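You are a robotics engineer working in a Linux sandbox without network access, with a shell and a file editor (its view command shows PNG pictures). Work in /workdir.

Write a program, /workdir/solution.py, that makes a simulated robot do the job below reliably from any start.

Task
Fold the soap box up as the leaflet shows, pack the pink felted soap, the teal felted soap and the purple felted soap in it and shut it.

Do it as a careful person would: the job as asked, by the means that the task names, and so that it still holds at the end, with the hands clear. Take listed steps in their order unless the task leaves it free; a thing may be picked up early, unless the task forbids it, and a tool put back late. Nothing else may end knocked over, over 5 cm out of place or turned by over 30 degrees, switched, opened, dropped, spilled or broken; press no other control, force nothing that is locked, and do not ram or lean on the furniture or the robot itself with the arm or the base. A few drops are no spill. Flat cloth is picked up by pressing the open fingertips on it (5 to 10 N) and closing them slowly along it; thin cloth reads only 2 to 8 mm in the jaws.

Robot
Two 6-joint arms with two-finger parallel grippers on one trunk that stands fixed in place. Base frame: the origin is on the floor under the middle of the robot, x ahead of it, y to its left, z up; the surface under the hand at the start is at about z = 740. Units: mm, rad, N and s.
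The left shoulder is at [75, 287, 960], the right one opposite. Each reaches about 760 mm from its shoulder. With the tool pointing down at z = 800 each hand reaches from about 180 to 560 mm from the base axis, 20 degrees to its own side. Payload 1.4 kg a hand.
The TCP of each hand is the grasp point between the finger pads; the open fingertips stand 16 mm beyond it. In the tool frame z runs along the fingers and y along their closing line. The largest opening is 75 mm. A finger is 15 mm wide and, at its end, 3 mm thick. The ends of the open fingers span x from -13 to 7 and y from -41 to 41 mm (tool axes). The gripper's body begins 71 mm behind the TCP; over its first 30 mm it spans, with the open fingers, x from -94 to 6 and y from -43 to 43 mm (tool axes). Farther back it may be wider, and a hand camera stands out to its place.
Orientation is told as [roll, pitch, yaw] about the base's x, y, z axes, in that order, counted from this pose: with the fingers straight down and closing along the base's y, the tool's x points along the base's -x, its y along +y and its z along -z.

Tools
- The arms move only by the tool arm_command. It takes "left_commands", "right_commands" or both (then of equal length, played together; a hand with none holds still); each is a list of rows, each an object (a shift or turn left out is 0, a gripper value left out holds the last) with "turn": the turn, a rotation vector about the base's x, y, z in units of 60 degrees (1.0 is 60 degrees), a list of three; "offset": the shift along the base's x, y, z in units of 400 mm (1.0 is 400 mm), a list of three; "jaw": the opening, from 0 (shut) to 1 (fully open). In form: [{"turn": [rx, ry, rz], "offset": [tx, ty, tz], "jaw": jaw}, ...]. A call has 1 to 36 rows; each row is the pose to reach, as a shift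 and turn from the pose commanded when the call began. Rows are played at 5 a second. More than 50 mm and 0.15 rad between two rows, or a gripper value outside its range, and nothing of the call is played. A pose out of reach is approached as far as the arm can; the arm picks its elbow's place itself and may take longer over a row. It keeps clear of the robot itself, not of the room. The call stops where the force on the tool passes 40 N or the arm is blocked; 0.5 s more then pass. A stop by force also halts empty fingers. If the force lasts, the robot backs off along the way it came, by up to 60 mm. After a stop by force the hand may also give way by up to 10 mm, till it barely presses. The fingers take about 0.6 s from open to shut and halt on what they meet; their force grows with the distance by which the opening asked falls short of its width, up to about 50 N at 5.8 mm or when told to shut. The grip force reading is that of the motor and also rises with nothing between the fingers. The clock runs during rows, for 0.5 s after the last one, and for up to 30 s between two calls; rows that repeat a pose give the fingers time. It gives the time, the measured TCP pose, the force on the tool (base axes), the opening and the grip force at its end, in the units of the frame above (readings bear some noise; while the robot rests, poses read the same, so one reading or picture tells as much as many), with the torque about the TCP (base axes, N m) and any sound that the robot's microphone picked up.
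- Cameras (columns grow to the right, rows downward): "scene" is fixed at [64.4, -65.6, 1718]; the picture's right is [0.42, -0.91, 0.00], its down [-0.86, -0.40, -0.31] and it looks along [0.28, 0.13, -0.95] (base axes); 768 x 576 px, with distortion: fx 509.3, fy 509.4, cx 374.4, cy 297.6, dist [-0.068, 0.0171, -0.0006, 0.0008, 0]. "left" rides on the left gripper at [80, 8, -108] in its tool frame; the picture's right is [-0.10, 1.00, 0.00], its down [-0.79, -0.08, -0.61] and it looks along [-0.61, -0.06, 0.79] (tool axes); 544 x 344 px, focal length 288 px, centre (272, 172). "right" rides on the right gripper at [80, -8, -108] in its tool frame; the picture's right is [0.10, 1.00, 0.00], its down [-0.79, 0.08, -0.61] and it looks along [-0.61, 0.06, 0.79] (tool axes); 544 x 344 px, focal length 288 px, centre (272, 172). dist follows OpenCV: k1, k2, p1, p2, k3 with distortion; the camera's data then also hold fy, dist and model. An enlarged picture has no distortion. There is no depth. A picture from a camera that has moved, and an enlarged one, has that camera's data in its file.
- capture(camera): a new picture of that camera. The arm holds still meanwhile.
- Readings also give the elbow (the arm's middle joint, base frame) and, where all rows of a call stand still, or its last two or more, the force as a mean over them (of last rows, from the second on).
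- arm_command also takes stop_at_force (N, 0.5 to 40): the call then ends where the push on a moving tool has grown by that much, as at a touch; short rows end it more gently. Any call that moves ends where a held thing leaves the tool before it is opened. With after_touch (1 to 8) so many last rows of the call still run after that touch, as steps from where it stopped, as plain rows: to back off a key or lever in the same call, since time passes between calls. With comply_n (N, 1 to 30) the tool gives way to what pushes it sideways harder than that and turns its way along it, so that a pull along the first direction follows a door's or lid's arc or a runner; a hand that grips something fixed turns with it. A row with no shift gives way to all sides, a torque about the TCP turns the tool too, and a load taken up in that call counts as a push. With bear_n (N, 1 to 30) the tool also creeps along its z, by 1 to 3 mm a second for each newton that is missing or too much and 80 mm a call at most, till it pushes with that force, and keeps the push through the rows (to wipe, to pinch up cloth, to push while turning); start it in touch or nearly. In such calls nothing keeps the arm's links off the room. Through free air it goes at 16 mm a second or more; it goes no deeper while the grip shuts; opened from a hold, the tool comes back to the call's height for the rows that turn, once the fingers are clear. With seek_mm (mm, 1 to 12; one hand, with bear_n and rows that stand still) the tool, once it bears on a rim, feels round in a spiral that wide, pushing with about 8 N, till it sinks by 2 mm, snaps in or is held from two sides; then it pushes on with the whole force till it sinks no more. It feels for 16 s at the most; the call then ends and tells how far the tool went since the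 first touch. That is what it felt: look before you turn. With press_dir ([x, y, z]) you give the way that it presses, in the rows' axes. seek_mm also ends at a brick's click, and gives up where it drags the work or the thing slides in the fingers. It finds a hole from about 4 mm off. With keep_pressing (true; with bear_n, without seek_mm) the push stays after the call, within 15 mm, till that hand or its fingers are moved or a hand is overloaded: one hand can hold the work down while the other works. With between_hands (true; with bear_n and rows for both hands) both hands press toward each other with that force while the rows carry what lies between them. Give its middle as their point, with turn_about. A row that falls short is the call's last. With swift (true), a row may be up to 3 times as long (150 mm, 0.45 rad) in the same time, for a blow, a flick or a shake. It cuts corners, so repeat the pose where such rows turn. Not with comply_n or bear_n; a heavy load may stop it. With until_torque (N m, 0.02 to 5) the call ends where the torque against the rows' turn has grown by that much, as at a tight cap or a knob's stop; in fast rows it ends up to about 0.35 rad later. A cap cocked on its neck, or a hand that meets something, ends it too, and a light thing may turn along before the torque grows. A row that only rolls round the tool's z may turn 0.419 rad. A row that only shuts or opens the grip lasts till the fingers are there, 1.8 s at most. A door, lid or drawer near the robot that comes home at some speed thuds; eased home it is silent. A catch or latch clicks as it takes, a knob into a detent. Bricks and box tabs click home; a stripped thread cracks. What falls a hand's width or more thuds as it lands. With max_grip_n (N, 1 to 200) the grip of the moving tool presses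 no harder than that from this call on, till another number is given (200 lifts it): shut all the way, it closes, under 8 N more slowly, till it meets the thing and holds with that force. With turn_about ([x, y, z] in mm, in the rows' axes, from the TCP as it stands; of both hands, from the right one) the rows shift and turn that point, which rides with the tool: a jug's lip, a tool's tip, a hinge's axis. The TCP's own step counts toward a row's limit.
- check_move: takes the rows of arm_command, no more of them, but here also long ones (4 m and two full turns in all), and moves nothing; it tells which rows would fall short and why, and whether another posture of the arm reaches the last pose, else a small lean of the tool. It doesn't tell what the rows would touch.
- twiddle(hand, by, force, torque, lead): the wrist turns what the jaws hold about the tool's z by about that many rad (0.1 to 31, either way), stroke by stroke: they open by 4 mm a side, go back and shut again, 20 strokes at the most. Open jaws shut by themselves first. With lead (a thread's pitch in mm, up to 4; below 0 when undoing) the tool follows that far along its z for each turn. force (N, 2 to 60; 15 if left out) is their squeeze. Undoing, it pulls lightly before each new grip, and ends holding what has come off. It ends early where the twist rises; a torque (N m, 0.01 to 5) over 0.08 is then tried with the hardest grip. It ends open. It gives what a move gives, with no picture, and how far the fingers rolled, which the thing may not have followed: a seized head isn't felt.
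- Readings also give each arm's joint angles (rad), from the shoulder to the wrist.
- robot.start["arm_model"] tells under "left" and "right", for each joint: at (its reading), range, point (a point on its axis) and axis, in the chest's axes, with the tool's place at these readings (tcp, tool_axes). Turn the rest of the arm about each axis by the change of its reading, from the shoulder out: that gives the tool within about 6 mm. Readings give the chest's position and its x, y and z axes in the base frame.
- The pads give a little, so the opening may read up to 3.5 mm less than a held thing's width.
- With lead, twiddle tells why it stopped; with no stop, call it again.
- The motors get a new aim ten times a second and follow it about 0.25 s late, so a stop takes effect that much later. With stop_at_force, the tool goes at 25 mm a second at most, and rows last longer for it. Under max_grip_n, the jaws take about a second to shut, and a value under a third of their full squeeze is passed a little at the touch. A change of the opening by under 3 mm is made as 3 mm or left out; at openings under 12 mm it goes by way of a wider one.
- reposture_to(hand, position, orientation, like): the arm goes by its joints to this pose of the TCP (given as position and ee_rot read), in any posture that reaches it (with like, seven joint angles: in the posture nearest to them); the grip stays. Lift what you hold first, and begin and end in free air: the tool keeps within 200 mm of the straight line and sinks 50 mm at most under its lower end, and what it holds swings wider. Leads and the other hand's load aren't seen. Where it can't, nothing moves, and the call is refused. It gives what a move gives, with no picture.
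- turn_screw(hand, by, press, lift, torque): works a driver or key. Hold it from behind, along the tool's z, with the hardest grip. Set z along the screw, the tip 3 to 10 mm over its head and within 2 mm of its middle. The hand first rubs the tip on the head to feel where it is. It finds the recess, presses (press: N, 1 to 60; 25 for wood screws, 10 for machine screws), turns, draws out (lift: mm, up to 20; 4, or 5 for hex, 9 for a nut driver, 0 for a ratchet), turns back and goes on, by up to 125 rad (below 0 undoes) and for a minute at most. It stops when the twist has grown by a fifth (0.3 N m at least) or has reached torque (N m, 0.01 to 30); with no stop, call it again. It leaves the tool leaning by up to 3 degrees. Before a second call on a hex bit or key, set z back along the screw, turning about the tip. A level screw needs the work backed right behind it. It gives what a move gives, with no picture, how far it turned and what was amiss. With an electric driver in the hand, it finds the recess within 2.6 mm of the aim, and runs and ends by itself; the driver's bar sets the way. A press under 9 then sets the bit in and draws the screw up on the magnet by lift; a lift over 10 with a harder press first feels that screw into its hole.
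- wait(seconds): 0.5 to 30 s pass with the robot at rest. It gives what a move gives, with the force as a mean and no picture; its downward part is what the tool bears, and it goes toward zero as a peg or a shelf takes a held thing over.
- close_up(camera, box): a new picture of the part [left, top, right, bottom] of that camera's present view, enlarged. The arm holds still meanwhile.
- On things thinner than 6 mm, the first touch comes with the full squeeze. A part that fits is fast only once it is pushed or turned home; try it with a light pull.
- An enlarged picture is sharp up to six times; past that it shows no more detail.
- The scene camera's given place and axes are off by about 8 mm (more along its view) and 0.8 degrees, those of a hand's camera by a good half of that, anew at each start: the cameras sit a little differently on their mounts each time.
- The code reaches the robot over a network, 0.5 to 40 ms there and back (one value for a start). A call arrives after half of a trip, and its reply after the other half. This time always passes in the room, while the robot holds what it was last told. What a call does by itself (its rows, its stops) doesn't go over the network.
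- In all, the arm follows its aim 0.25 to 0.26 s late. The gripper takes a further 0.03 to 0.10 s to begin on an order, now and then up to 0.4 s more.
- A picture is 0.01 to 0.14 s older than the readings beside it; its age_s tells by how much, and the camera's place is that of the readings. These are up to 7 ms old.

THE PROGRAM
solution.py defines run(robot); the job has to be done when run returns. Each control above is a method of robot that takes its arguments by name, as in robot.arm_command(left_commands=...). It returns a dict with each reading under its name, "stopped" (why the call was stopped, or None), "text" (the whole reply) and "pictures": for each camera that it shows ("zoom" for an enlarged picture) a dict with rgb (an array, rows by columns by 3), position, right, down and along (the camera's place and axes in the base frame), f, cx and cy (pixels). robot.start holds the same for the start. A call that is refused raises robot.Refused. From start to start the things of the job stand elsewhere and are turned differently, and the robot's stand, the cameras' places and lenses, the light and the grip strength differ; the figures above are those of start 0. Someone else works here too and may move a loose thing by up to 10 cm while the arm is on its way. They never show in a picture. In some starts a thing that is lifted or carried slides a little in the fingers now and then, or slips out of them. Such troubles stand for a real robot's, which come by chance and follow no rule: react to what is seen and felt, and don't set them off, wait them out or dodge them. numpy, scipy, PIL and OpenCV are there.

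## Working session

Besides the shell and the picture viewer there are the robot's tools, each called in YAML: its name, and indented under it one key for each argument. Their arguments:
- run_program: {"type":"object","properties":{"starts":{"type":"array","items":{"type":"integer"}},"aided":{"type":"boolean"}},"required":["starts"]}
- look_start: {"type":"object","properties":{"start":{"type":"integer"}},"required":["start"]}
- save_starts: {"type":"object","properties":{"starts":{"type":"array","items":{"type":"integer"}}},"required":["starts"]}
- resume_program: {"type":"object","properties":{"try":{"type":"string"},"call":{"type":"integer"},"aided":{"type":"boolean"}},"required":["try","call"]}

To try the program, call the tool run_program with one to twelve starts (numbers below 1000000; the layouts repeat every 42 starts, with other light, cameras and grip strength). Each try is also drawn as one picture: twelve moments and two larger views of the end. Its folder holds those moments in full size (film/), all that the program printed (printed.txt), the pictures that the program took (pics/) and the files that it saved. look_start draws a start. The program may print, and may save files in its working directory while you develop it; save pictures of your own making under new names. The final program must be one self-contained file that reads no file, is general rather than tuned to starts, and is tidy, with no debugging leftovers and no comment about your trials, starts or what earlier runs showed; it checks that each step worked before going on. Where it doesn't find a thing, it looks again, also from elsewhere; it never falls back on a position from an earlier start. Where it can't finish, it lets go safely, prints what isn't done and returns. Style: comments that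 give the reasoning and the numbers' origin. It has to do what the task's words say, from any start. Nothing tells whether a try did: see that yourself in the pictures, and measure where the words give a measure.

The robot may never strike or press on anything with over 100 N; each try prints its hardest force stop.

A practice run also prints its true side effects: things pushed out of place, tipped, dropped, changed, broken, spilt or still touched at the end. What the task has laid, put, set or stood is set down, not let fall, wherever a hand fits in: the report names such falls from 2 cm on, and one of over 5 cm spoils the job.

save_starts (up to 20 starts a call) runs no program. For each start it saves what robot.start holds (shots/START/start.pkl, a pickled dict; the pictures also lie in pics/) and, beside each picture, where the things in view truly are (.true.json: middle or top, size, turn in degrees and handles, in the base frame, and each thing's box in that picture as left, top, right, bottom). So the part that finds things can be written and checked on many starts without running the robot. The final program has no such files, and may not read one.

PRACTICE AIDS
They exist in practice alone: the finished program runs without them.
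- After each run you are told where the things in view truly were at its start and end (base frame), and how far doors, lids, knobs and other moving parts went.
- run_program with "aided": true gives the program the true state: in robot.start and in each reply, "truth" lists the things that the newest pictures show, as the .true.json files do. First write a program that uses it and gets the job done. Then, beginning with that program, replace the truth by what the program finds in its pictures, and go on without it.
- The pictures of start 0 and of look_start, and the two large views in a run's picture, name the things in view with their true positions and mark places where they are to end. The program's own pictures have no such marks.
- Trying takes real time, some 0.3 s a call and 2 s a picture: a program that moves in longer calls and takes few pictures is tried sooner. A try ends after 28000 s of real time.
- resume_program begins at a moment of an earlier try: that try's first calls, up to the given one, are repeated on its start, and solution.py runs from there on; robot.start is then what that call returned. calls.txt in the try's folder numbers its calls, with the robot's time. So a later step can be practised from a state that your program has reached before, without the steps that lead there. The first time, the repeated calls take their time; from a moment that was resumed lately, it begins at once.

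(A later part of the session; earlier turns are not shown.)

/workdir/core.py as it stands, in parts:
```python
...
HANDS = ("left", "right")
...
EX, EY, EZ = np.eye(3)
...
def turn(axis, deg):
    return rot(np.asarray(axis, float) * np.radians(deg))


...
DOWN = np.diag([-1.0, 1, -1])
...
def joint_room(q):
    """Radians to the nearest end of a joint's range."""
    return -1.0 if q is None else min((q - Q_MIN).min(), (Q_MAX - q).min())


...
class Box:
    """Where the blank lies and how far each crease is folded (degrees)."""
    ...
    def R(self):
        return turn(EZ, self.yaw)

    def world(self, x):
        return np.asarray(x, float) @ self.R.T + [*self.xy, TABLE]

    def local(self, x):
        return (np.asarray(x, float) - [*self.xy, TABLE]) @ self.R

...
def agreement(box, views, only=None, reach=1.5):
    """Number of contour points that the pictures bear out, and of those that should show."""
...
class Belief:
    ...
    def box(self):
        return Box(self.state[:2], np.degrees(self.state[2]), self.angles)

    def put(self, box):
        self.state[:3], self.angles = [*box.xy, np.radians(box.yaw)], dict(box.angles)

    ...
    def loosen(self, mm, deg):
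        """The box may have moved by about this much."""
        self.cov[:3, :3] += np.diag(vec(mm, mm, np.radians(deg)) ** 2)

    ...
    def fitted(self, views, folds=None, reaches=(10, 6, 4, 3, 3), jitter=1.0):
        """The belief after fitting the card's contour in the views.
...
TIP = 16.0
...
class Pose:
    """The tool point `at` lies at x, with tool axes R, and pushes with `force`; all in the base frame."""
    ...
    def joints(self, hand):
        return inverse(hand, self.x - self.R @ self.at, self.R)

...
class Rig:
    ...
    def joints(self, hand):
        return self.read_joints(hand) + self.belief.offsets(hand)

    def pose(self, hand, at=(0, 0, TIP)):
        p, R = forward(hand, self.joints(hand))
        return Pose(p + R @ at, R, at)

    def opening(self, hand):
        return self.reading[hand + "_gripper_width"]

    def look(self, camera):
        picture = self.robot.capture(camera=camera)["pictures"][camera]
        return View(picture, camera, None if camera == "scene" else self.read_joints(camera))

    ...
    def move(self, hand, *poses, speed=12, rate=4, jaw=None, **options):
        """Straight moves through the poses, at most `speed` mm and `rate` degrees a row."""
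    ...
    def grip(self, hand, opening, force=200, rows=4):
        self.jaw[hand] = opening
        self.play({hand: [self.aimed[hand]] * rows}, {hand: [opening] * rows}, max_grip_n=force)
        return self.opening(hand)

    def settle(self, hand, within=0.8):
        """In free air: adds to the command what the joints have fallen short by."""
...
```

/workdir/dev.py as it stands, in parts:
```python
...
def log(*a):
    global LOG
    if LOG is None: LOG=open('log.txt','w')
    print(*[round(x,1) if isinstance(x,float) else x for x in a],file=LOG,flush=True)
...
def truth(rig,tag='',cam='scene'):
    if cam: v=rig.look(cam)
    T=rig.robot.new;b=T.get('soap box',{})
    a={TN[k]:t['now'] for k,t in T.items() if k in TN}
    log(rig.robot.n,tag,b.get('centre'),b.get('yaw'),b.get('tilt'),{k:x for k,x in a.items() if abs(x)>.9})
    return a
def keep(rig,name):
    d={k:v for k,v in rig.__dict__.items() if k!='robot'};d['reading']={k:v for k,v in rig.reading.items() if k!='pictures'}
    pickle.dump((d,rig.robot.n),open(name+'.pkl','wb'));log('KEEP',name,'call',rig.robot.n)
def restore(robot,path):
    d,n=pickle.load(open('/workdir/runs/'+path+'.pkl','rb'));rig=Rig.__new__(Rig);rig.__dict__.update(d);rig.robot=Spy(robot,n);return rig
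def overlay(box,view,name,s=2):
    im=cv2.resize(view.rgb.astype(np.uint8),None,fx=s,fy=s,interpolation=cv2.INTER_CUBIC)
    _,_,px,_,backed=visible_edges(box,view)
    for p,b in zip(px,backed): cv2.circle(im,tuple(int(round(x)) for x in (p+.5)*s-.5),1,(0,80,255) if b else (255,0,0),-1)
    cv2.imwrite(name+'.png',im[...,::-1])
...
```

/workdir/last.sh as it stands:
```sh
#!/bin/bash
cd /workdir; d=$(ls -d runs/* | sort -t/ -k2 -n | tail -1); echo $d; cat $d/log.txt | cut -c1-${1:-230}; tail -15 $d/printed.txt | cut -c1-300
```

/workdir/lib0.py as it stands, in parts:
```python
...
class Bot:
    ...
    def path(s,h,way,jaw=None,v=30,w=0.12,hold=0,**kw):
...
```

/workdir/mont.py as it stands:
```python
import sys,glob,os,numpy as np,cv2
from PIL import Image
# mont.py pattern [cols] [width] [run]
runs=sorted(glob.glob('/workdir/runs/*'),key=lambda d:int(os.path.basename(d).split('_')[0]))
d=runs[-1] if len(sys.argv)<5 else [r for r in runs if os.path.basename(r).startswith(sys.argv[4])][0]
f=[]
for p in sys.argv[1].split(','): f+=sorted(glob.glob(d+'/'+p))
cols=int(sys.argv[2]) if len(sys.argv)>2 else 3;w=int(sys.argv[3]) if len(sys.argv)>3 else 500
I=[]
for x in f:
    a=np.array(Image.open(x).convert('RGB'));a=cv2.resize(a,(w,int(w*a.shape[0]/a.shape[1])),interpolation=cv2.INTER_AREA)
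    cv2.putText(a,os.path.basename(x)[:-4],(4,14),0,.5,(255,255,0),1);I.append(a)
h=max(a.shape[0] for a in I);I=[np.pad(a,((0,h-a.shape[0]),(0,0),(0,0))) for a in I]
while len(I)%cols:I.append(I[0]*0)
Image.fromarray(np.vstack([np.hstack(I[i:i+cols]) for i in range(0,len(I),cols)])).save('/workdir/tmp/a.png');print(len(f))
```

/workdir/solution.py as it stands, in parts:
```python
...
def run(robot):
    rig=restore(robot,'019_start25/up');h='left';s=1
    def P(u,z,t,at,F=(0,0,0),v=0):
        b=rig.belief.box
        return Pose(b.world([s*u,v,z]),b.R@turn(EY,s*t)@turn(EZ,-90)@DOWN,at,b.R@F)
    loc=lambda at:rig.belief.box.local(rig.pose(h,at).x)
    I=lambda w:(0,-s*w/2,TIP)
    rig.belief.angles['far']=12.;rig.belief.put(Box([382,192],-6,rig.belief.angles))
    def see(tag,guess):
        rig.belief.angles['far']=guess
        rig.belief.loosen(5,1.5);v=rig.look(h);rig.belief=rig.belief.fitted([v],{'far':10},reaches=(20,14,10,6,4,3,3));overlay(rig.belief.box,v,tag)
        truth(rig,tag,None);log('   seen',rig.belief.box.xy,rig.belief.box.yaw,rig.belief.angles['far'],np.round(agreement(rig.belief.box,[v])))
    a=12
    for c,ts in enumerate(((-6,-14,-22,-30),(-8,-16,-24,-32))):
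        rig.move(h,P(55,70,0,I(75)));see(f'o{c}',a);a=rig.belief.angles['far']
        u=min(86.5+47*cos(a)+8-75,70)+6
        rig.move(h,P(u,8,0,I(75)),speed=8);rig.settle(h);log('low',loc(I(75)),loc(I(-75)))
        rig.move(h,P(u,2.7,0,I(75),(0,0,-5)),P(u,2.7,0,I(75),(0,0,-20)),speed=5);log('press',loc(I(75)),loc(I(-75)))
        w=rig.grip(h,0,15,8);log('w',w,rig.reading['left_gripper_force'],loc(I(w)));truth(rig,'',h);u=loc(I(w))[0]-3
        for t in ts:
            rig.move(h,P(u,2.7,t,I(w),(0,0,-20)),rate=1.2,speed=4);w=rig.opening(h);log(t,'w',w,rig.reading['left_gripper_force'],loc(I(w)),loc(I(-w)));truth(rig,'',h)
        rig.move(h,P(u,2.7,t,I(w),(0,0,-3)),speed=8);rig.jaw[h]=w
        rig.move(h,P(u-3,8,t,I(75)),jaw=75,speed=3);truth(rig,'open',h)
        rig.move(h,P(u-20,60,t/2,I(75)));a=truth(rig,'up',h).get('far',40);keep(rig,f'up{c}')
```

View /workdir/tmp/a.png

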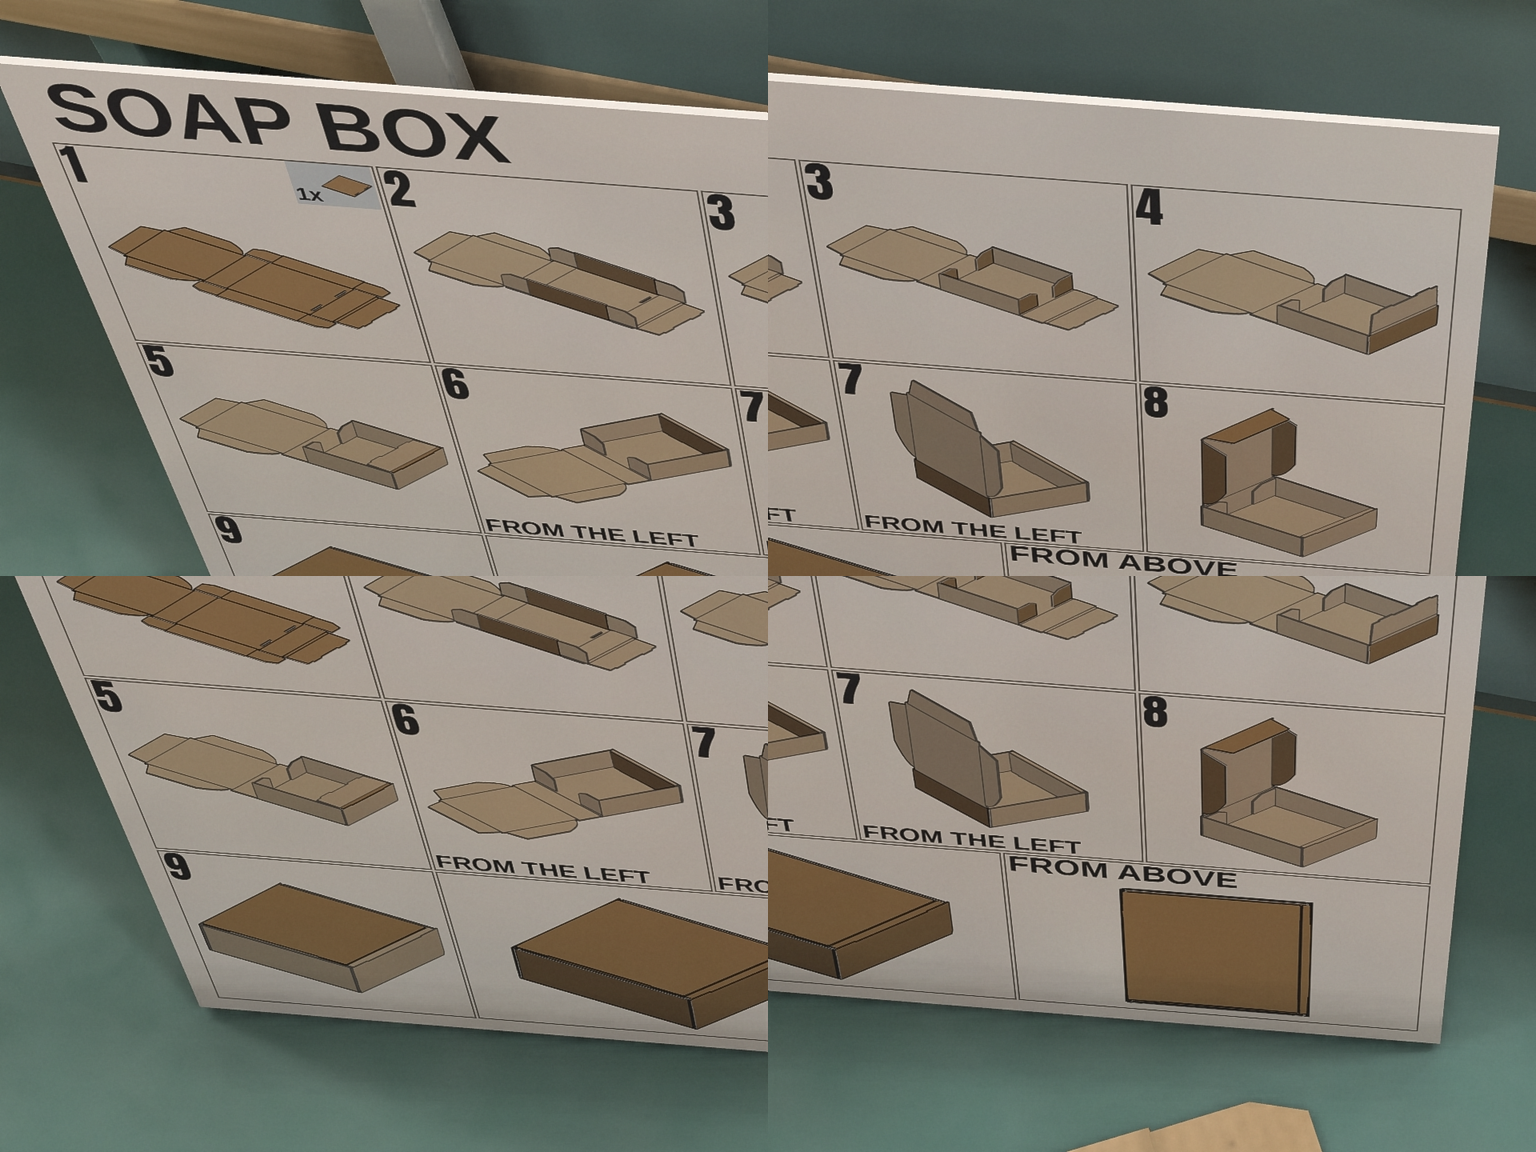

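```bash
cd /workdir; cat > e12.py <<'E'
import sys;sys.path.insert(0,'/workdir')
from dev import *
def run(robot):
    rig=restore(robot,'020_start25/up1');h='left';s=1
    def P(u,z,t,at,F=(0,0,0),v=0):
        b=rig.belief.box
        return Pose(b.world([s*u,v,z]),b.R@turn(EY,s*t)@turn(EZ,-90)@DOWN,at,b.R@F)
    loc=lambda at:rig.belief.box.local(rig.pose(h,at).x)
    I=lambda w:(0,-s*w/2,TIP)
    rig.belief.put(Box([354,196],-8.5,rig.belief.angles))
    def see(tag,guess):
        rig.belief.angles['far']=guess
        rig.belief.loosen(5,1.5);v=rig.look(h);rig.belief=rig.belief.fitted([v],{'far':10},reaches=(20,14,10,6,4,3,3));overlay(rig.belief.box,v,tag)
        truth(rig,tag,None);log('   seen',rig.belief.box.xy,rig.belief.box.yaw,rig.belief.angles['far'],np.round(agreement(rig.belief.box,[v])))
    rig.move(h,P(55,70,0,I(75)));see('o0',31)
    rig.move(h,P(76,12,6,I(60)),speed=8,jaw=60);rig.settle(h);log('low',loc(I(60)),loc(I(-60)))
    for w in(45,35,25,15,0):
        rig.move(h,P(85,max(3.5,3+w*.12),6,I(w),(0,0,-3)),jaw=w,speed=2,max_grip_n=200);w=rig.opening(h);log('w',w,rig.reading['left_gripper_force'],loc(I(w)),loc(I(-w)));truth(rig,'',h)
    keep(rig,'pinch')
    for t in(-15,-30,-42):
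        rig.move(h,P(86.5,3,t,I(0),(0,0,-3)),rate=3);w=rig.opening(h);log(t,'w',w,rig.reading['left_gripper_force'],loc(I(w)));truth(rig,'',h)
    keep(rig,'over')
    rig.move(h,P(86.5,3,-5,I(0),(0,0,-1)),rate=3);truth(rig,'back',h)
    rig.grip(h,30);truth(rig,'open',h)
    rig.move(h,P(86.5,70,0,I(0)));rig.grip(h,75);see('o1',90);keep(rig,'up')
E
cp e12.py solution.py
```

```text
(no output)
```

resume_program:
  try: "020_start25"
  call: 95
  aided: true

```text
start 25: the program ran to its end; ended at 191 s after 26 calls; force stops 0; side effects: none; picture: runs/021_start25/film.png
truly, at the start (base frame, mm): soap box middle [388.0, 188.0, 741.0], turned -5.0 degrees; pink felted soap middle [485.0, -131.0, 755.0], turned -97.0 degrees; soap box inside top [388.0, 190.0, 743.0], turned -5.0 degrees; teal felted soap middle [569.0, -140.0, 755.0], turned -97.0 degrees; purple felted soap middle [654.0, -150.0, 755.0], turned -97.0 degrees; soap box left front ear middle [268.0, 87.0, 741.0], turned to -0.0 degrees (shut 90.0, open 0.0); soap box left side middle [278.0, 199.0, 741.0], turned to 0.0 degrees (shut 90.0, open 0.0); soap box front wall middle [377.0, 79.0, 741.0], turned to -0.0 degrees (shut 90.0, open 0.0); soap box wall top middle [375.0, 52.0, 741.0], turned to -0.0 degrees (shut 90.0, open 0.0); soap box inner wall middle [372.0, 26.0, 741.0], turned to 0.0 degrees (shut 90.0, open 0.0); soap box left back ear middle [289.0, 308.0, 741.0], turned to 0.0 degrees (shut 90.0, open 0.0); soap box right front ear middle [487.0, 66.0, 741.0], turned to -0.0 degrees (shut 90.0, open 0.0); soap box back wall middle [398.0, 298.0, 741.0], turned to -0.0 degrees (shut 90.0, open 0.0); soap box right side middle [497.0, 178.0, 741.0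], turned to 0.0 degrees (shut 90.0, open 0.0); soap box right back ear middle [508.0, 287.0, 741.0], turned to 0.0 degrees (shut 90.0, open 0.0); soap box left lid wing middle [309.0, 415.0, 741.0], turned to 0.0 degrees (shut 90.0, open 0.0)
truly, at the end (base frame, mm): soap box middle [346.0, 197.0, 742.0], turned -10.0 degrees; pink felted soap middle [485.0, -131.0, 755.0], turned -97.0 degrees; soap box inside top [346.0, 198.0, 743.0], turned -10.0 degrees; teal felted soap middle [569.0, -140.0, 755.0], turned -97.0 degrees; purple felted soap middle [654.0, -150.0, 755.0], turned -97.0 degrees; soap box right side middle [439.0, 180.0, 764.0], turned to 69.6 degrees (shut 90.0, open 0.0); soap box right front ear middle [419.0, 69.0, 764.0], turned to -0.0 degrees (shut 90.0, open 0.0); soap box right back ear middle [458.0, 288.0, 763.0], turned to 0.0 degrees (shut 90.0, open 0.0); soap box front wall middle [326.0, 88.0, 742.0], turned to 0.0 degrees (shut 90.0, open 0.0); soap box back wall middle [365.0, 305.0, 742.0], turned to -0.0 degrees (shut 90.0, open 0.0); soap box wall top middle [321.0, 62.0, 742.0], turned to -0.0 degrees (shut 90.0, open 0.0); soap box inner wall middle [317.0, 36.0, 742.0], turned to -0.0 degrees (shut 90.0, open 0.0); soap box left side middle [237.0, 216.0, 742.0], turned to 0.0 degrees (shut 90.0, open 0.0); soap box right lid wing middle [483.0, 394.0, 742.0], turned to 0.0 degrees (shut 90.0, open 0.0); soap box left front ear middle [217.0, 105.0, 742.0], turned to 0.1 degrees (shut 90.0, open 0.0); soap box lid middle [384.0, 409.0, 741.0], turned to 0.0 degrees (shut 90.0, open 0.0)
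truly, parts that move: soap box left front ear turns from 90 (shut) to 0 (open) degrees: -0 at the start, -0 to 0.1 on the way, 0.1 at the end; soap box left side turns from 90 (shut) to 0 (open) degrees: 0 at the start, 0 to 0 on the way, 0 at the end; soap box front wall turns from 90 (shut) to 0 (open) degrees: -0 at the start, -0 to 0.1 on the way, 0 at the end; soap box wall top turns from 90 (shut) to 0 (open) degrees: -0 at the start, -0 to -0 on the way, -0 at the end; soap box inner wall turns from 90 (shut) to 0 (open) degrees: 0 at the start, 0 to 0 on the way, -0 at the end; soap box left back ear turns from 90 (shut) to 0 (open) degrees: 0 at the start, 0 to 0 on the way, 0 at the end; soap box right front ear turns from 90 (shut) to 0 (open) degrees: -0 at the start, -0 to -0 on the way, -0 at the end; soap box back wall turns from 90 (shut) to 0 (open) degrees: -0 at the start, -0 to -0 on the way, -0 at the end
```

```bash
cd /workdir; ./last.sh;  python3 mont.py 'o*.png,pics/*_left.png' 5 360
```

```text
runs/021_start25
97 o0 [350.0, 195.0, 742.0] -9.0 0 {'far': 31.4}
   seen [354.9 195.1] -8.4 30.8 [121. 265.]
low [75.8 -0.4 12.6] [135.5  -0.2   6.3]
w 43.9 0.1 [87.2 -2.   4.3] [130.8  -2.   -0.1]
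100  [350.0, 195.0, 742.0] -9.0 0 {'far': 31.4}
w 35.5 3.1 [90.3 -3.8  5.3] [125.6  -4.    2.4]
102  [351.0, 194.0, 741.0] -9.0 0 {'far': 31.2}
  TEXT 103 ['stopped in row 3 (left hand): the held thing left the tool; the commanded pose is now the measured one']
w 24.8 3.8 [94.1 -3.2 11.1] [118.8  -3.1   9.3]
104  [350.0, 195.0, 741.0] -9.0 0 {'far': 42.9}
w 16.8 15.5 [94.8 -4.1 15.1] [111.5  -4.1  14. ]
106  [350.0, 195.0, 741.0] -9.0 0 {'far': 54.2}
w 3.8 5.7 [87.3 -3.6 15.4] [91.1 -3.6 15.1]
108  [350.0, 195.0, 741.0] -9.0 0 {'far': 80.8}
KEEP pinch call 108
-15 w 2.4 56.3 [83.9 -2.5  7.6]
110  [351.0, 195.0, 741.0] -9.0 0 {'far': 104.6}
-30 w 2.1 56.8 [82.7 -1.8  7.2]
112  [351.0, 195.0, 741.0] -9.0 0 {'far': 119.3}
-42 w 1.9 57.1 [87.7 -0.8  5.3]
114  [358.0, 194.0, 741.0] -9.0 0 {'far': 132.7}
KEEP over call 114
116 back [358.0, 194.0, 742.0] -9.0 0 {'far': 96.2}
118 open [353.0, 195.0, 741.0] -9.0 0 {'far': 74.2}
121 o1 [346.0, 197.0, 742.0] -10.0 0 {'far': 69.6}
   seen [369.  193.2] -9.5 111.9 [195. 368.]
KEEP up call 121
15
```

View /workdir/tmp/a.png

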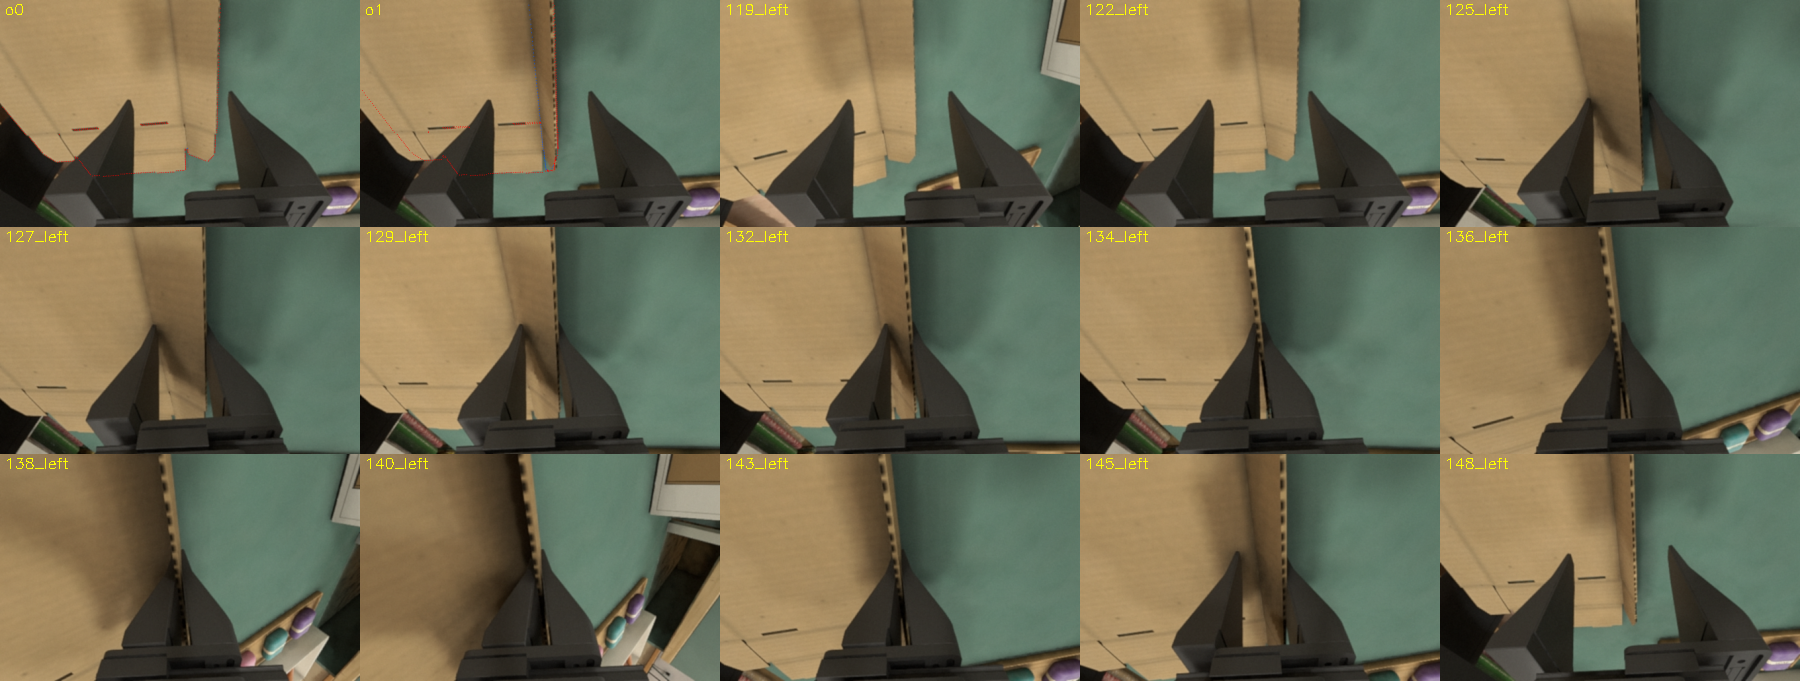

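```bash
cd /workdir; cat > e13.py <<'E'
import sys;sys.path.insert(0,'/workdir')
from dev import *
def run(robot):
    rig=restore(robot,'021_start25/pinch');h='left';s=1
    def P(u,z,t,at,F=(0,0,0),v=0):
        b=rig.belief.box
        return Pose(b.world([s*u,v,z]),b.R@turn(EY,s*t)@turn(EZ,-90)@DOWN,at,b.R@F)
    I=lambda w:(0,-s*w/2,TIP)
    for t,wait in((0,0),(-15,0),(-15,25),(-28,0),(-42,25),(-55,5)):
        rig.grip(h,0)
        rig.move(h,P(86.5,5,t,I(0),(0,0,-2)),rate=3)
        if wait: rig.robot.wait(seconds=wait)
        truth(rig,f'held {t} {wait}',h)
        rig.move(h,P(86.5,7,0,I(0)),rate=3);rig.grip(h,60,rows=6);truth(rig,'free',h)
    keep(rig,'up')
E
cp e13.py solution.py
```

```text
(no output)
```

resume_program:
  try: "021_start25"
  call: 108
  aided: true

```text
start 25: the program ran to its end; ended at 286 s after 39 calls; force stops 0; side effects: none; picture: runs/022_start25/film.png
truly, at the start (base frame, mm): soap box middle [388.0, 188.0, 741.0], turned -5.0 degrees; pink felted soap middle [485.0, -131.0, 755.0], turned -97.0 degrees; soap box inside top [388.0, 190.0, 743.0], turned -5.0 degrees; teal felted soap middle [569.0, -140.0, 755.0], turned -97.0 degrees; purple felted soap middle [654.0, -150.0, 755.0], turned -97.0 degrees; soap box left front ear middle [268.0, 87.0, 741.0], turned to -0.0 degrees (shut 90.0, open 0.0); soap box left side middle [278.0, 199.0, 741.0], turned to 0.0 degrees (shut 90.0, open 0.0); soap box front wall middle [377.0, 79.0, 741.0], turned to -0.0 degrees (shut 90.0, open 0.0); soap box wall top middle [375.0, 52.0, 741.0], turned to -0.0 degrees (shut 90.0, open 0.0); soap box inner wall middle [372.0, 26.0, 741.0], turned to 0.0 degrees (shut 90.0, open 0.0); soap box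 left back ear middle [289.0, 308.0, 741.0], turned to 0.0 degrees (shut 90.0, open 0.0); soap box right front ear middle [487.0, 66.0, 741.0], turned to -0.0 degrees (shut 90.0, open 0.0); soap box back wall middle [398.0, 298.0, 741.0], turned to -0.0 degrees (shut 90.0, open 0.0); soap box right side middle [497.0, 178.0, 741.0], turned to 0.0 degrees (shut 90.0, open 0.0); soap box right back ear middle [508.0, 287.0, 741.0], turned to 0.0 degrees (shut 90.0, open 0.0); soap box left lid wing middle [309.0, 415.0, 741.0], turned to 0.0 degrees (shut 90.0, open 0.0)
truly, at the end (base frame, mm): soap box middle [257.0, 225.0, 742.0], turned -16.0 degrees; pink felted soap middle [485.0, -131.0, 755.0], turned -97.0 degrees; soap box inside top [258.0, 226.0, 743.0], turned -16.0 degrees; teal felted soap middle [569.0, -140.0, 755.0], turned -97.0 degrees; purple felted soap middle [654.0, -150.0, 755.0], turned -97.0 degrees; soap box right side middle [357.0, 196.0, 758.0], turned to 43.0 degrees (shut 90.0, open 0.0); soap box right back ear middle [387.0, 302.0, 758.0], turned to 0.0 degrees (shut 90.0, open 0.0); soap box right front ear middle [326.0, 88.0, 758.0], turned to -0.0 degrees (shut 90.0, open 0.0); soap box back wall middle [287.0, 331.0, 741.0], turned to -0.0 degrees (shut 90.0, open 0.0); soap box front wall middle [227.0, 119.0, 742.0], turned to 0.0 degrees (shut 90.0, open 0.0); soap box right lid wing middle [413.0, 408.0, 742.0], turned to 0.7 degrees (shut 90.0, open 0.0); soap box wall top middle [220.0, 93.0, 742.0], turned to -0.0 degrees (shut 90.0, open 0.0); soap box inner wall middle [213.0, 67.0, 742.0], turned to 0.0 degrees (shut 90.0, open 0.0); soap box lid middle [316.0, 432.0, 742.0], turned to 0.0 degrees (shut 90.0, open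 0.0); leaflet middle [693.0, 311.0, 888.0], turned -84.0 degrees; soap box left side middle [151.0, 255.0, 742.0], turned to 0.3 degrees (shut 90.0, open 0.0)
truly, parts that move: soap box left front ear turns from 90 (shut) to 0 (open) degrees: -0 at the start, -0 to 0.1 on the way, 0.1 at the end; soap box left side turns from 90 (shut) to 0 (open) degrees: 0 at the start, 0 to 0.4 on the way, 0.3 at the end; soap box front wall turns from 90 (shut) to 0 (open) degrees: -0 at the start, -0 to 0.3 on the way, 0 at the end; soap box wall top turns from 90 (shut) to 0 (open) degrees: -0 at the start, -0 to -0 on the way, -0 at the end; soap box inner wall turns from 90 (shut) to 0 (open) degrees: 0 at the start, 0 to 0 on the way, 0 at the end; soap box left back ear turns from 90 (shut) to 0 (open) degrees: 0 at the start, 0 to 0.6 on the way, 0.4 at the end; soap box right front ear turns from 90 (shut) to 0 (open) degrees: -0 at the start, -0 to -0 on the way, -0 at the end; soap box back wall turns from 90 (shut) to 0 (open) degrees: -0 at the start, -0.2 to 1.9 on the way, -0 at the end
```

```bash
cd /workdir; ./last.sh
```

```text
runs/022_start25
111 held 0 0 [351.0, 195.0, 741.0] -9.0 0 {'far': 89.8}
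114 free [339.0, 198.0, 742.0] -10.0 0 {'far': 46.7}
117 held -15 0 [350.0, 194.0, 741.0] -9.0 0 {'far': 103.8}
120 free [342.0, 195.0, 742.0] -10.0 0 {'far': 53.7}
124 held -15 25 [344.0, 196.0, 741.0] -10.0 0 {'far': 102.0}
127 free [336.0, 199.0, 742.0] -10.0 0 {'far': 58.9}
  TEXT 129 ['stopped in row 4 (left hand): the held thing left the tool; the commanded pose is now the measured one']
130 held -28 0 [299.0, 209.0, 742.0] -11.0 0 {'far': 46.5}
133 free [284.0, 214.0, 742.0] -13.0 0 {'far': 47.5}
137 held -42 25 [272.0, 218.0, 743.0] -14.0 1 {'far': 33.3}
140 free [273.0, 218.0, 742.0] -14.0 0 {'far': 46.5}
144 held -55 5 [258.0, 225.0, 751.0] -16.0 6 {'far': 27.2, 'back': 1.9}
147 free [257.0, 225.0, 742.0] -16.0 0 {'far': 43.0}
KEEP up call 147
```

```bash
cd /workdir; cat > e13.py <<'E'
import sys;sys.path.insert(0,'/workdir')
from dev import *
def run(robot):
    rig=restore(robot,'021_start25/pinch');h='left';s=1
    def P(u,z,t,at,F=(0,0,0),v=0):
        b=rig.belief.box
        return Pose(b.world([s*u,v,z]),b.R@turn(EY,s*t)@turn(EZ,-90)@DOWN,at,b.R@F)
    I=lambda w:(0,-s*w/2,TIP)
    for t,wait,back in((-42,10,14),(-42,20,10),(-42,30,6),(-42,60,4),(-42,120,0),(-60,2,0),(-60,30,-3)):
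        rig.grip(h,0)
        rig.move(h,P(86.5,6,t,I(0),(0,0,-2)),rate=4)
        for k in range(0,wait,30): rig.robot.wait(seconds=min(30,wait-k))
        truth(rig,f'held {t} {wait}',h)
        rig.move(h,P(86.5,9,back,I(0)),rate=5);rig.grip(h,26,rows=4);truth(rig,'free',h)
        if wait==120: rig.robot.wait(seconds=30);truth(rig,'free 30s',h)
    keep(rig,'up')
E
cp e13.py solution.py
```

```text
(no output)
```

resume_program:
  try: "021_start25"
  call: 108
  aided: true

```text
start 25: the program ran to its end; ended at 550 s after 55 calls; force stops 0; side effects: none; picture: runs/023_start25/film.png
truly, at the start (base frame, mm): soap box middle [388.0, 188.0, 741.0], turned -5.0 degrees; pink felted soap middle [485.0, -131.0, 755.0], turned -97.0 degrees; soap box inside top [388.0, 190.0, 743.0], turned -5.0 degrees; teal felted soap middle [569.0, -140.0, 755.0], turned -97.0 degrees; purple felted soap middle [654.0, -150.0, 755.0], turned -97.0 degrees; soap box left front ear middle [268.0, 87.0, 741.0], turned to -0.0 degrees (shut 90.0, open 0.0); soap box left side middle [278.0, 199.0, 741.0], turned to 0.0 degrees (shut 90.0, open 0.0); soap box front wall middle [377.0, 79.0, 741.0], turned to -0.0 degrees (shut 90.0, open 0.0); soap box wall top middle [375.0, 52.0, 741.0], turned to -0.0 degrees (shut 90.0, open 0.0); soap box inner wall middle [372.0, 26.0, 741.0], turned to 0.0 degrees (shut 90.0, open 0.0); soap box left back ear middle [289.0, 308.0, 741.0], turned to 0.0 degrees (shut 90.0, open 0.0); soap box right front ear middle [487.0, 66.0, 741.0], turned to -0.0 degrees (shut 90.0, open 0.0); soap box back wall middle [398.0, 298.0, 741.0], turned to -0.0 degrees (shut 90.0, open 0.0); soap box right side middle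 [497.0, 178.0, 741.0], turned to 0.0 degrees (shut 90.0, open 0.0); soap box right back ear middle [508.0, 287.0, 741.0], turned to 0.0 degrees (shut 90.0, open 0.0); soap box left lid wing middle [309.0, 415.0, 741.0], turned to 0.0 degrees (shut 90.0, open 0.0)
truly, at the end (base frame, mm): soap box middle [358.0, 193.0, 742.0], turned -9.0 degrees; pink felted soap middle [485.0, -131.0, 755.0], turned -97.0 degrees; soap box inside top [358.0, 195.0, 743.0], turned -9.0 degrees; teal felted soap middle [569.0, -140.0, 755.0], turned -97.0 degrees; purple felted soap middle [654.0, -150.0, 755.0], turned -97.0 degrees; soap box right side middle [444.0, 179.0, 765.0], turned to 89.4 degrees (shut 90.0, open 0.0); soap box right back ear middle [469.0, 285.0, 765.0], turned to -17.6 degrees (shut 90.0, open 0.0); soap box right front ear middle [434.0, 68.0, 765.0], turned to -17.2 degrees (shut 90.0, open 0.0); soap box back wall middle [376.0, 302.0, 742.0], turned to -0.1 degrees (shut 90.0, open 0.0); soap box front wall middle [340.0, 84.0, 742.0], turned to 0.0 degrees (shut 90.0, open 0.0); soap box wall top middle [336.0, 58.0, 742.0], turned to 0.0 degrees (shut 90.0, open 0.0); soap box inner wall middle [331.0, 32.0, 742.0], turned to -0.0 degrees (shut 90.0, open 0.0); soap box left side middle [249.0, 211.0, 742.0], turned to 0.8 degrees (shut 90.0, open 0.0); soap box right lid wing middle [492.0, 392.0, 742.0], turned to 0.0 degrees (shut 90.0, open 0.0); soap box left front ear middle [231.0, 100.0, 742.0], turned to 0.1 degrees (shut 90.0, open 0.0); soap box lid middle [393.0, 406.0, 741.0], turned to 0.0 degrees (shut 90.0, open 0.0)
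truly, parts that move: soap box left front ear turns from 90 (shut) to 0 (open) degrees: -0 at the start, -0 to 0.1 on the way, 0.1 at the end; soap box left side turns from 90 (shut) to 0 (open) degrees: 0 at the start, 0 to 0.8 on the way, 0.8 at the end; soap box front wall turns from 90 (shut) to 0 (open) degrees: -0 at the start, -0 to 0.2 on the way, 0 at the end; soap box wall top turns from 90 (shut) to 0 (open) degrees: -0 at the start, -0 to -0 on the way, 0 at the end; soap box inner wall turns from 90 (shut) to 0 (open) degrees: 0 at the start, 0 to 0 on the way, -0 at the end; soap box left back ear turns from 90 (shut) to 0 (open) degrees: 0 at the start, 0 to 0.1 on the way, 0.1 at the end; soap box right front ear turns from 90 (shut) to 0 (open) degrees: -0 at the start, -34 to -0 on the way, -17.2 at the end; soap box back wall turns from 90 (shut) to 0 (open) degrees: -0 at the start, -0.1 to 0.2 on the way, -0.1 at the end
```

```bash
cd /workdir; ./last.sh
```

```text
runs/023_start25
112 held -42 10 [364.0, 194.0, 741.0] -9.0 0 {'far': 133.4}
115 free [360.0, 194.0, 742.0] -9.0 0 {'far': 78.6}
119 held -42 20 [363.0, 193.0, 741.0] -9.0 0 {'far': 133.3}
122 free [359.0, 193.0, 742.0] -9.0 0 {'far': 79.3}
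126 held -42 30 [357.0, 194.0, 741.0] -9.0 0 {'far': 132.2}
129 free [353.0, 194.0, 742.0] -9.0 0 {'far': 79.3}
134 held -42 60 [358.0, 194.0, 741.0] -9.0 0 {'far': 132.4}
137 free [353.0, 194.0, 742.0] -9.0 0 {'far': 79.3}
144 held -42 120 [359.0, 194.0, 741.0] -9.0 0 {'far': 132.8}
147 free [356.0, 194.0, 742.0] -9.0 0 {'far': 79.3}
149 free 30s [356.0, 194.0, 742.0] -9.0 0 {'far': 79.3}
153 held -60 2 [358.0, 194.0, 741.0] -10.0 0 {'far': 148.7, 'far back ear': -28.6, 'far front ear': -28.3}
156 free [355.0, 193.0, 742.0] -9.0 0 {'far': 85.8, 'far back ear': -10.7, 'far front ear': -10.6}
160 held -60 30 [360.0, 193.0, 741.0] -9.0 0 {'far': 149.5, 'far back ear': -34.6, 'far front ear': -34.0}
163 free [358.0, 193.0, 742.0] -9.0 0 {'far': 89.4, 'far back ear': -17.6, 'far front ear': -17.2}
KEEP up call 163
```

```bash
cd /workdir
cat > t4.py <<'E'
from core import *
def maxroll(h,c,yaw,s,u,sg,vs=(-50,0,50),leans=(0,),ts=range(0,75,5)):
    b=Box(c,yaw);best=0
    for v in vs:
      for flip in(1,-1):
        for lean in leans:
            m=-1
            for t in ts:
                R=b.R@turn(EY,sg*s*t)@turn(EX,lean)@turn(EZ,90*flip)@DOWN
                q=Pose(b.world([s*u,v,3]),R).joints(h)
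                if joint_room(q)<.04: break
                m=t
            best=max(best,m)
    return best
for yaw in(-30,0,30):
  print('yaw',yaw,' near inward L/R (lean +-30) | far outward L/R')
  for x in(300,350,400,450,500,550):
    print(x,' '.join('%2d/%2d(%2d/%2d)|%2d/%2d  '%tuple([maxroll(h,(x,y),yaw,-1,86,-1) for h in HANDS]+[maxroll(h,(x,y),yaw,-1,86,-1,leans=(-30,-15,0,15,30)) for h in HANDS]+[maxroll(h,(x,y),yaw,1,100,1) for h in HANDS]) for y in(0,100,200,300)))
E
python3 t4.py
```

```text
yaw -30  near inward L/R (lean +-30) | far outward L/R
300 45/70(55/70)|15/40   55/70(60/70)|20/35   65/ 0(70/70)|30/ 0   70/ 0(70/70)|40/ 0  
350 35/65(45/70)| 5/30   45/55(50/70)|15/15   55/ 0(65/70)|25/ 0   65/ 0(70/ 0)|30/ 0  
400 30/55(40/70)| 0/15   40/35(40/70)| 5/ 0   45/ 0(55/70)|15/ 0   55/ 0(65/ 0)|25/ 0  
450 25/40(30/70)| 0/ 0   30/ 0(35/70)| 0/ 0   40/ 0(50/70)|10/ 0   45/ 0(60/ 0)|15/ 0  
500 15/20(20/70)| 0/ 0   25/ 0(30/70)| 0/ 0   30/ 0(40/30)| 0/ 0   40/ 0(50/ 0)| 5/ 0  
550 10/ 0(10/55)| 0/ 0   15/ 0(20/40)| 0/ 0   25/ 0(35/ 0)| 0/ 0   30/ 0(45/ 0)| 0/ 0  
yaw 0  near inward L/R (lean +-30) | far outward L/R
300 50/50(70/70)|20/20   60/40(70/70)|30/ 0   65/10(70/65)|35/ 0   65/ 0(70/30)|35/ 0  
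350 45/45(60/60)|10/10   50/30(70/60)|25/ 0   55/ 0(65/50)|25/ 0   55/ 0(60/15)|25/ 0  
400 35/35(50/50)|10/10   45/20(60/50)|15/ 0   50/ 0(55/35)|15/ 0   50/ 0(50/ 5)|15/ 0  
450 25/25(50/50)| 0/ 0   40/10(50/40)| 5/ 0   40/ 0(50/20)| 5/ 0   40/ 0(45/ 0)| 5/ 0  
500 15/15(40/40)| 0/ 0   30/ 0(40/25)| 0/ 0   30/ 0(40/10)| 0/ 0   30/ 0(35/ 0)| 0/ 0  
550  5/ 5(30/30)| 0/ 0   20/ 0(30/15)| 0/ 0   25/ 0(30/ 0)| 0/ 0   25/ 0(25/ 0)| 0/ 0  
yaw 30  near inward L/R (lean +-30) | far outward L/R
300 70/45(70/55)|40/15   70/35(70/45)|45/ 0   70/10(70/35)|45/ 0   70/ 0(70/10)|40/ 0  
350 65/35(70/45)|30/ 5   65/30(70/40)|35/ 0   65/15(70/30)|35/ 0   65/ 0(70/ 0)|30/ 0  
400 55/30(70/40)|15/ 0   55/20(70/30)|20/ 0   55/10(70/20)|30/ 0   55/ 0(65/ 0)|25/ 0  
450 40/25(70/30)| 0/ 0   45/15(70/20)|10/ 0   45/ 0(60/ 5)|15/ 0   45/ 0(60/ 0)|15/ 0  
500 20/15(70/20)| 0/ 0   35/ 5(60/10)| 0/ 0   35/ 0(55/ 0)| 0/ 0   40/ 0(50/ 0)| 5/ 0  
550  0/10(55/10)| 0/ 0   20/ 0(50/ 0)| 0/ 0   25/ 0(45/ 0)| 0/ 0   30/ 0(45/ 0)| 0/ 0  
```

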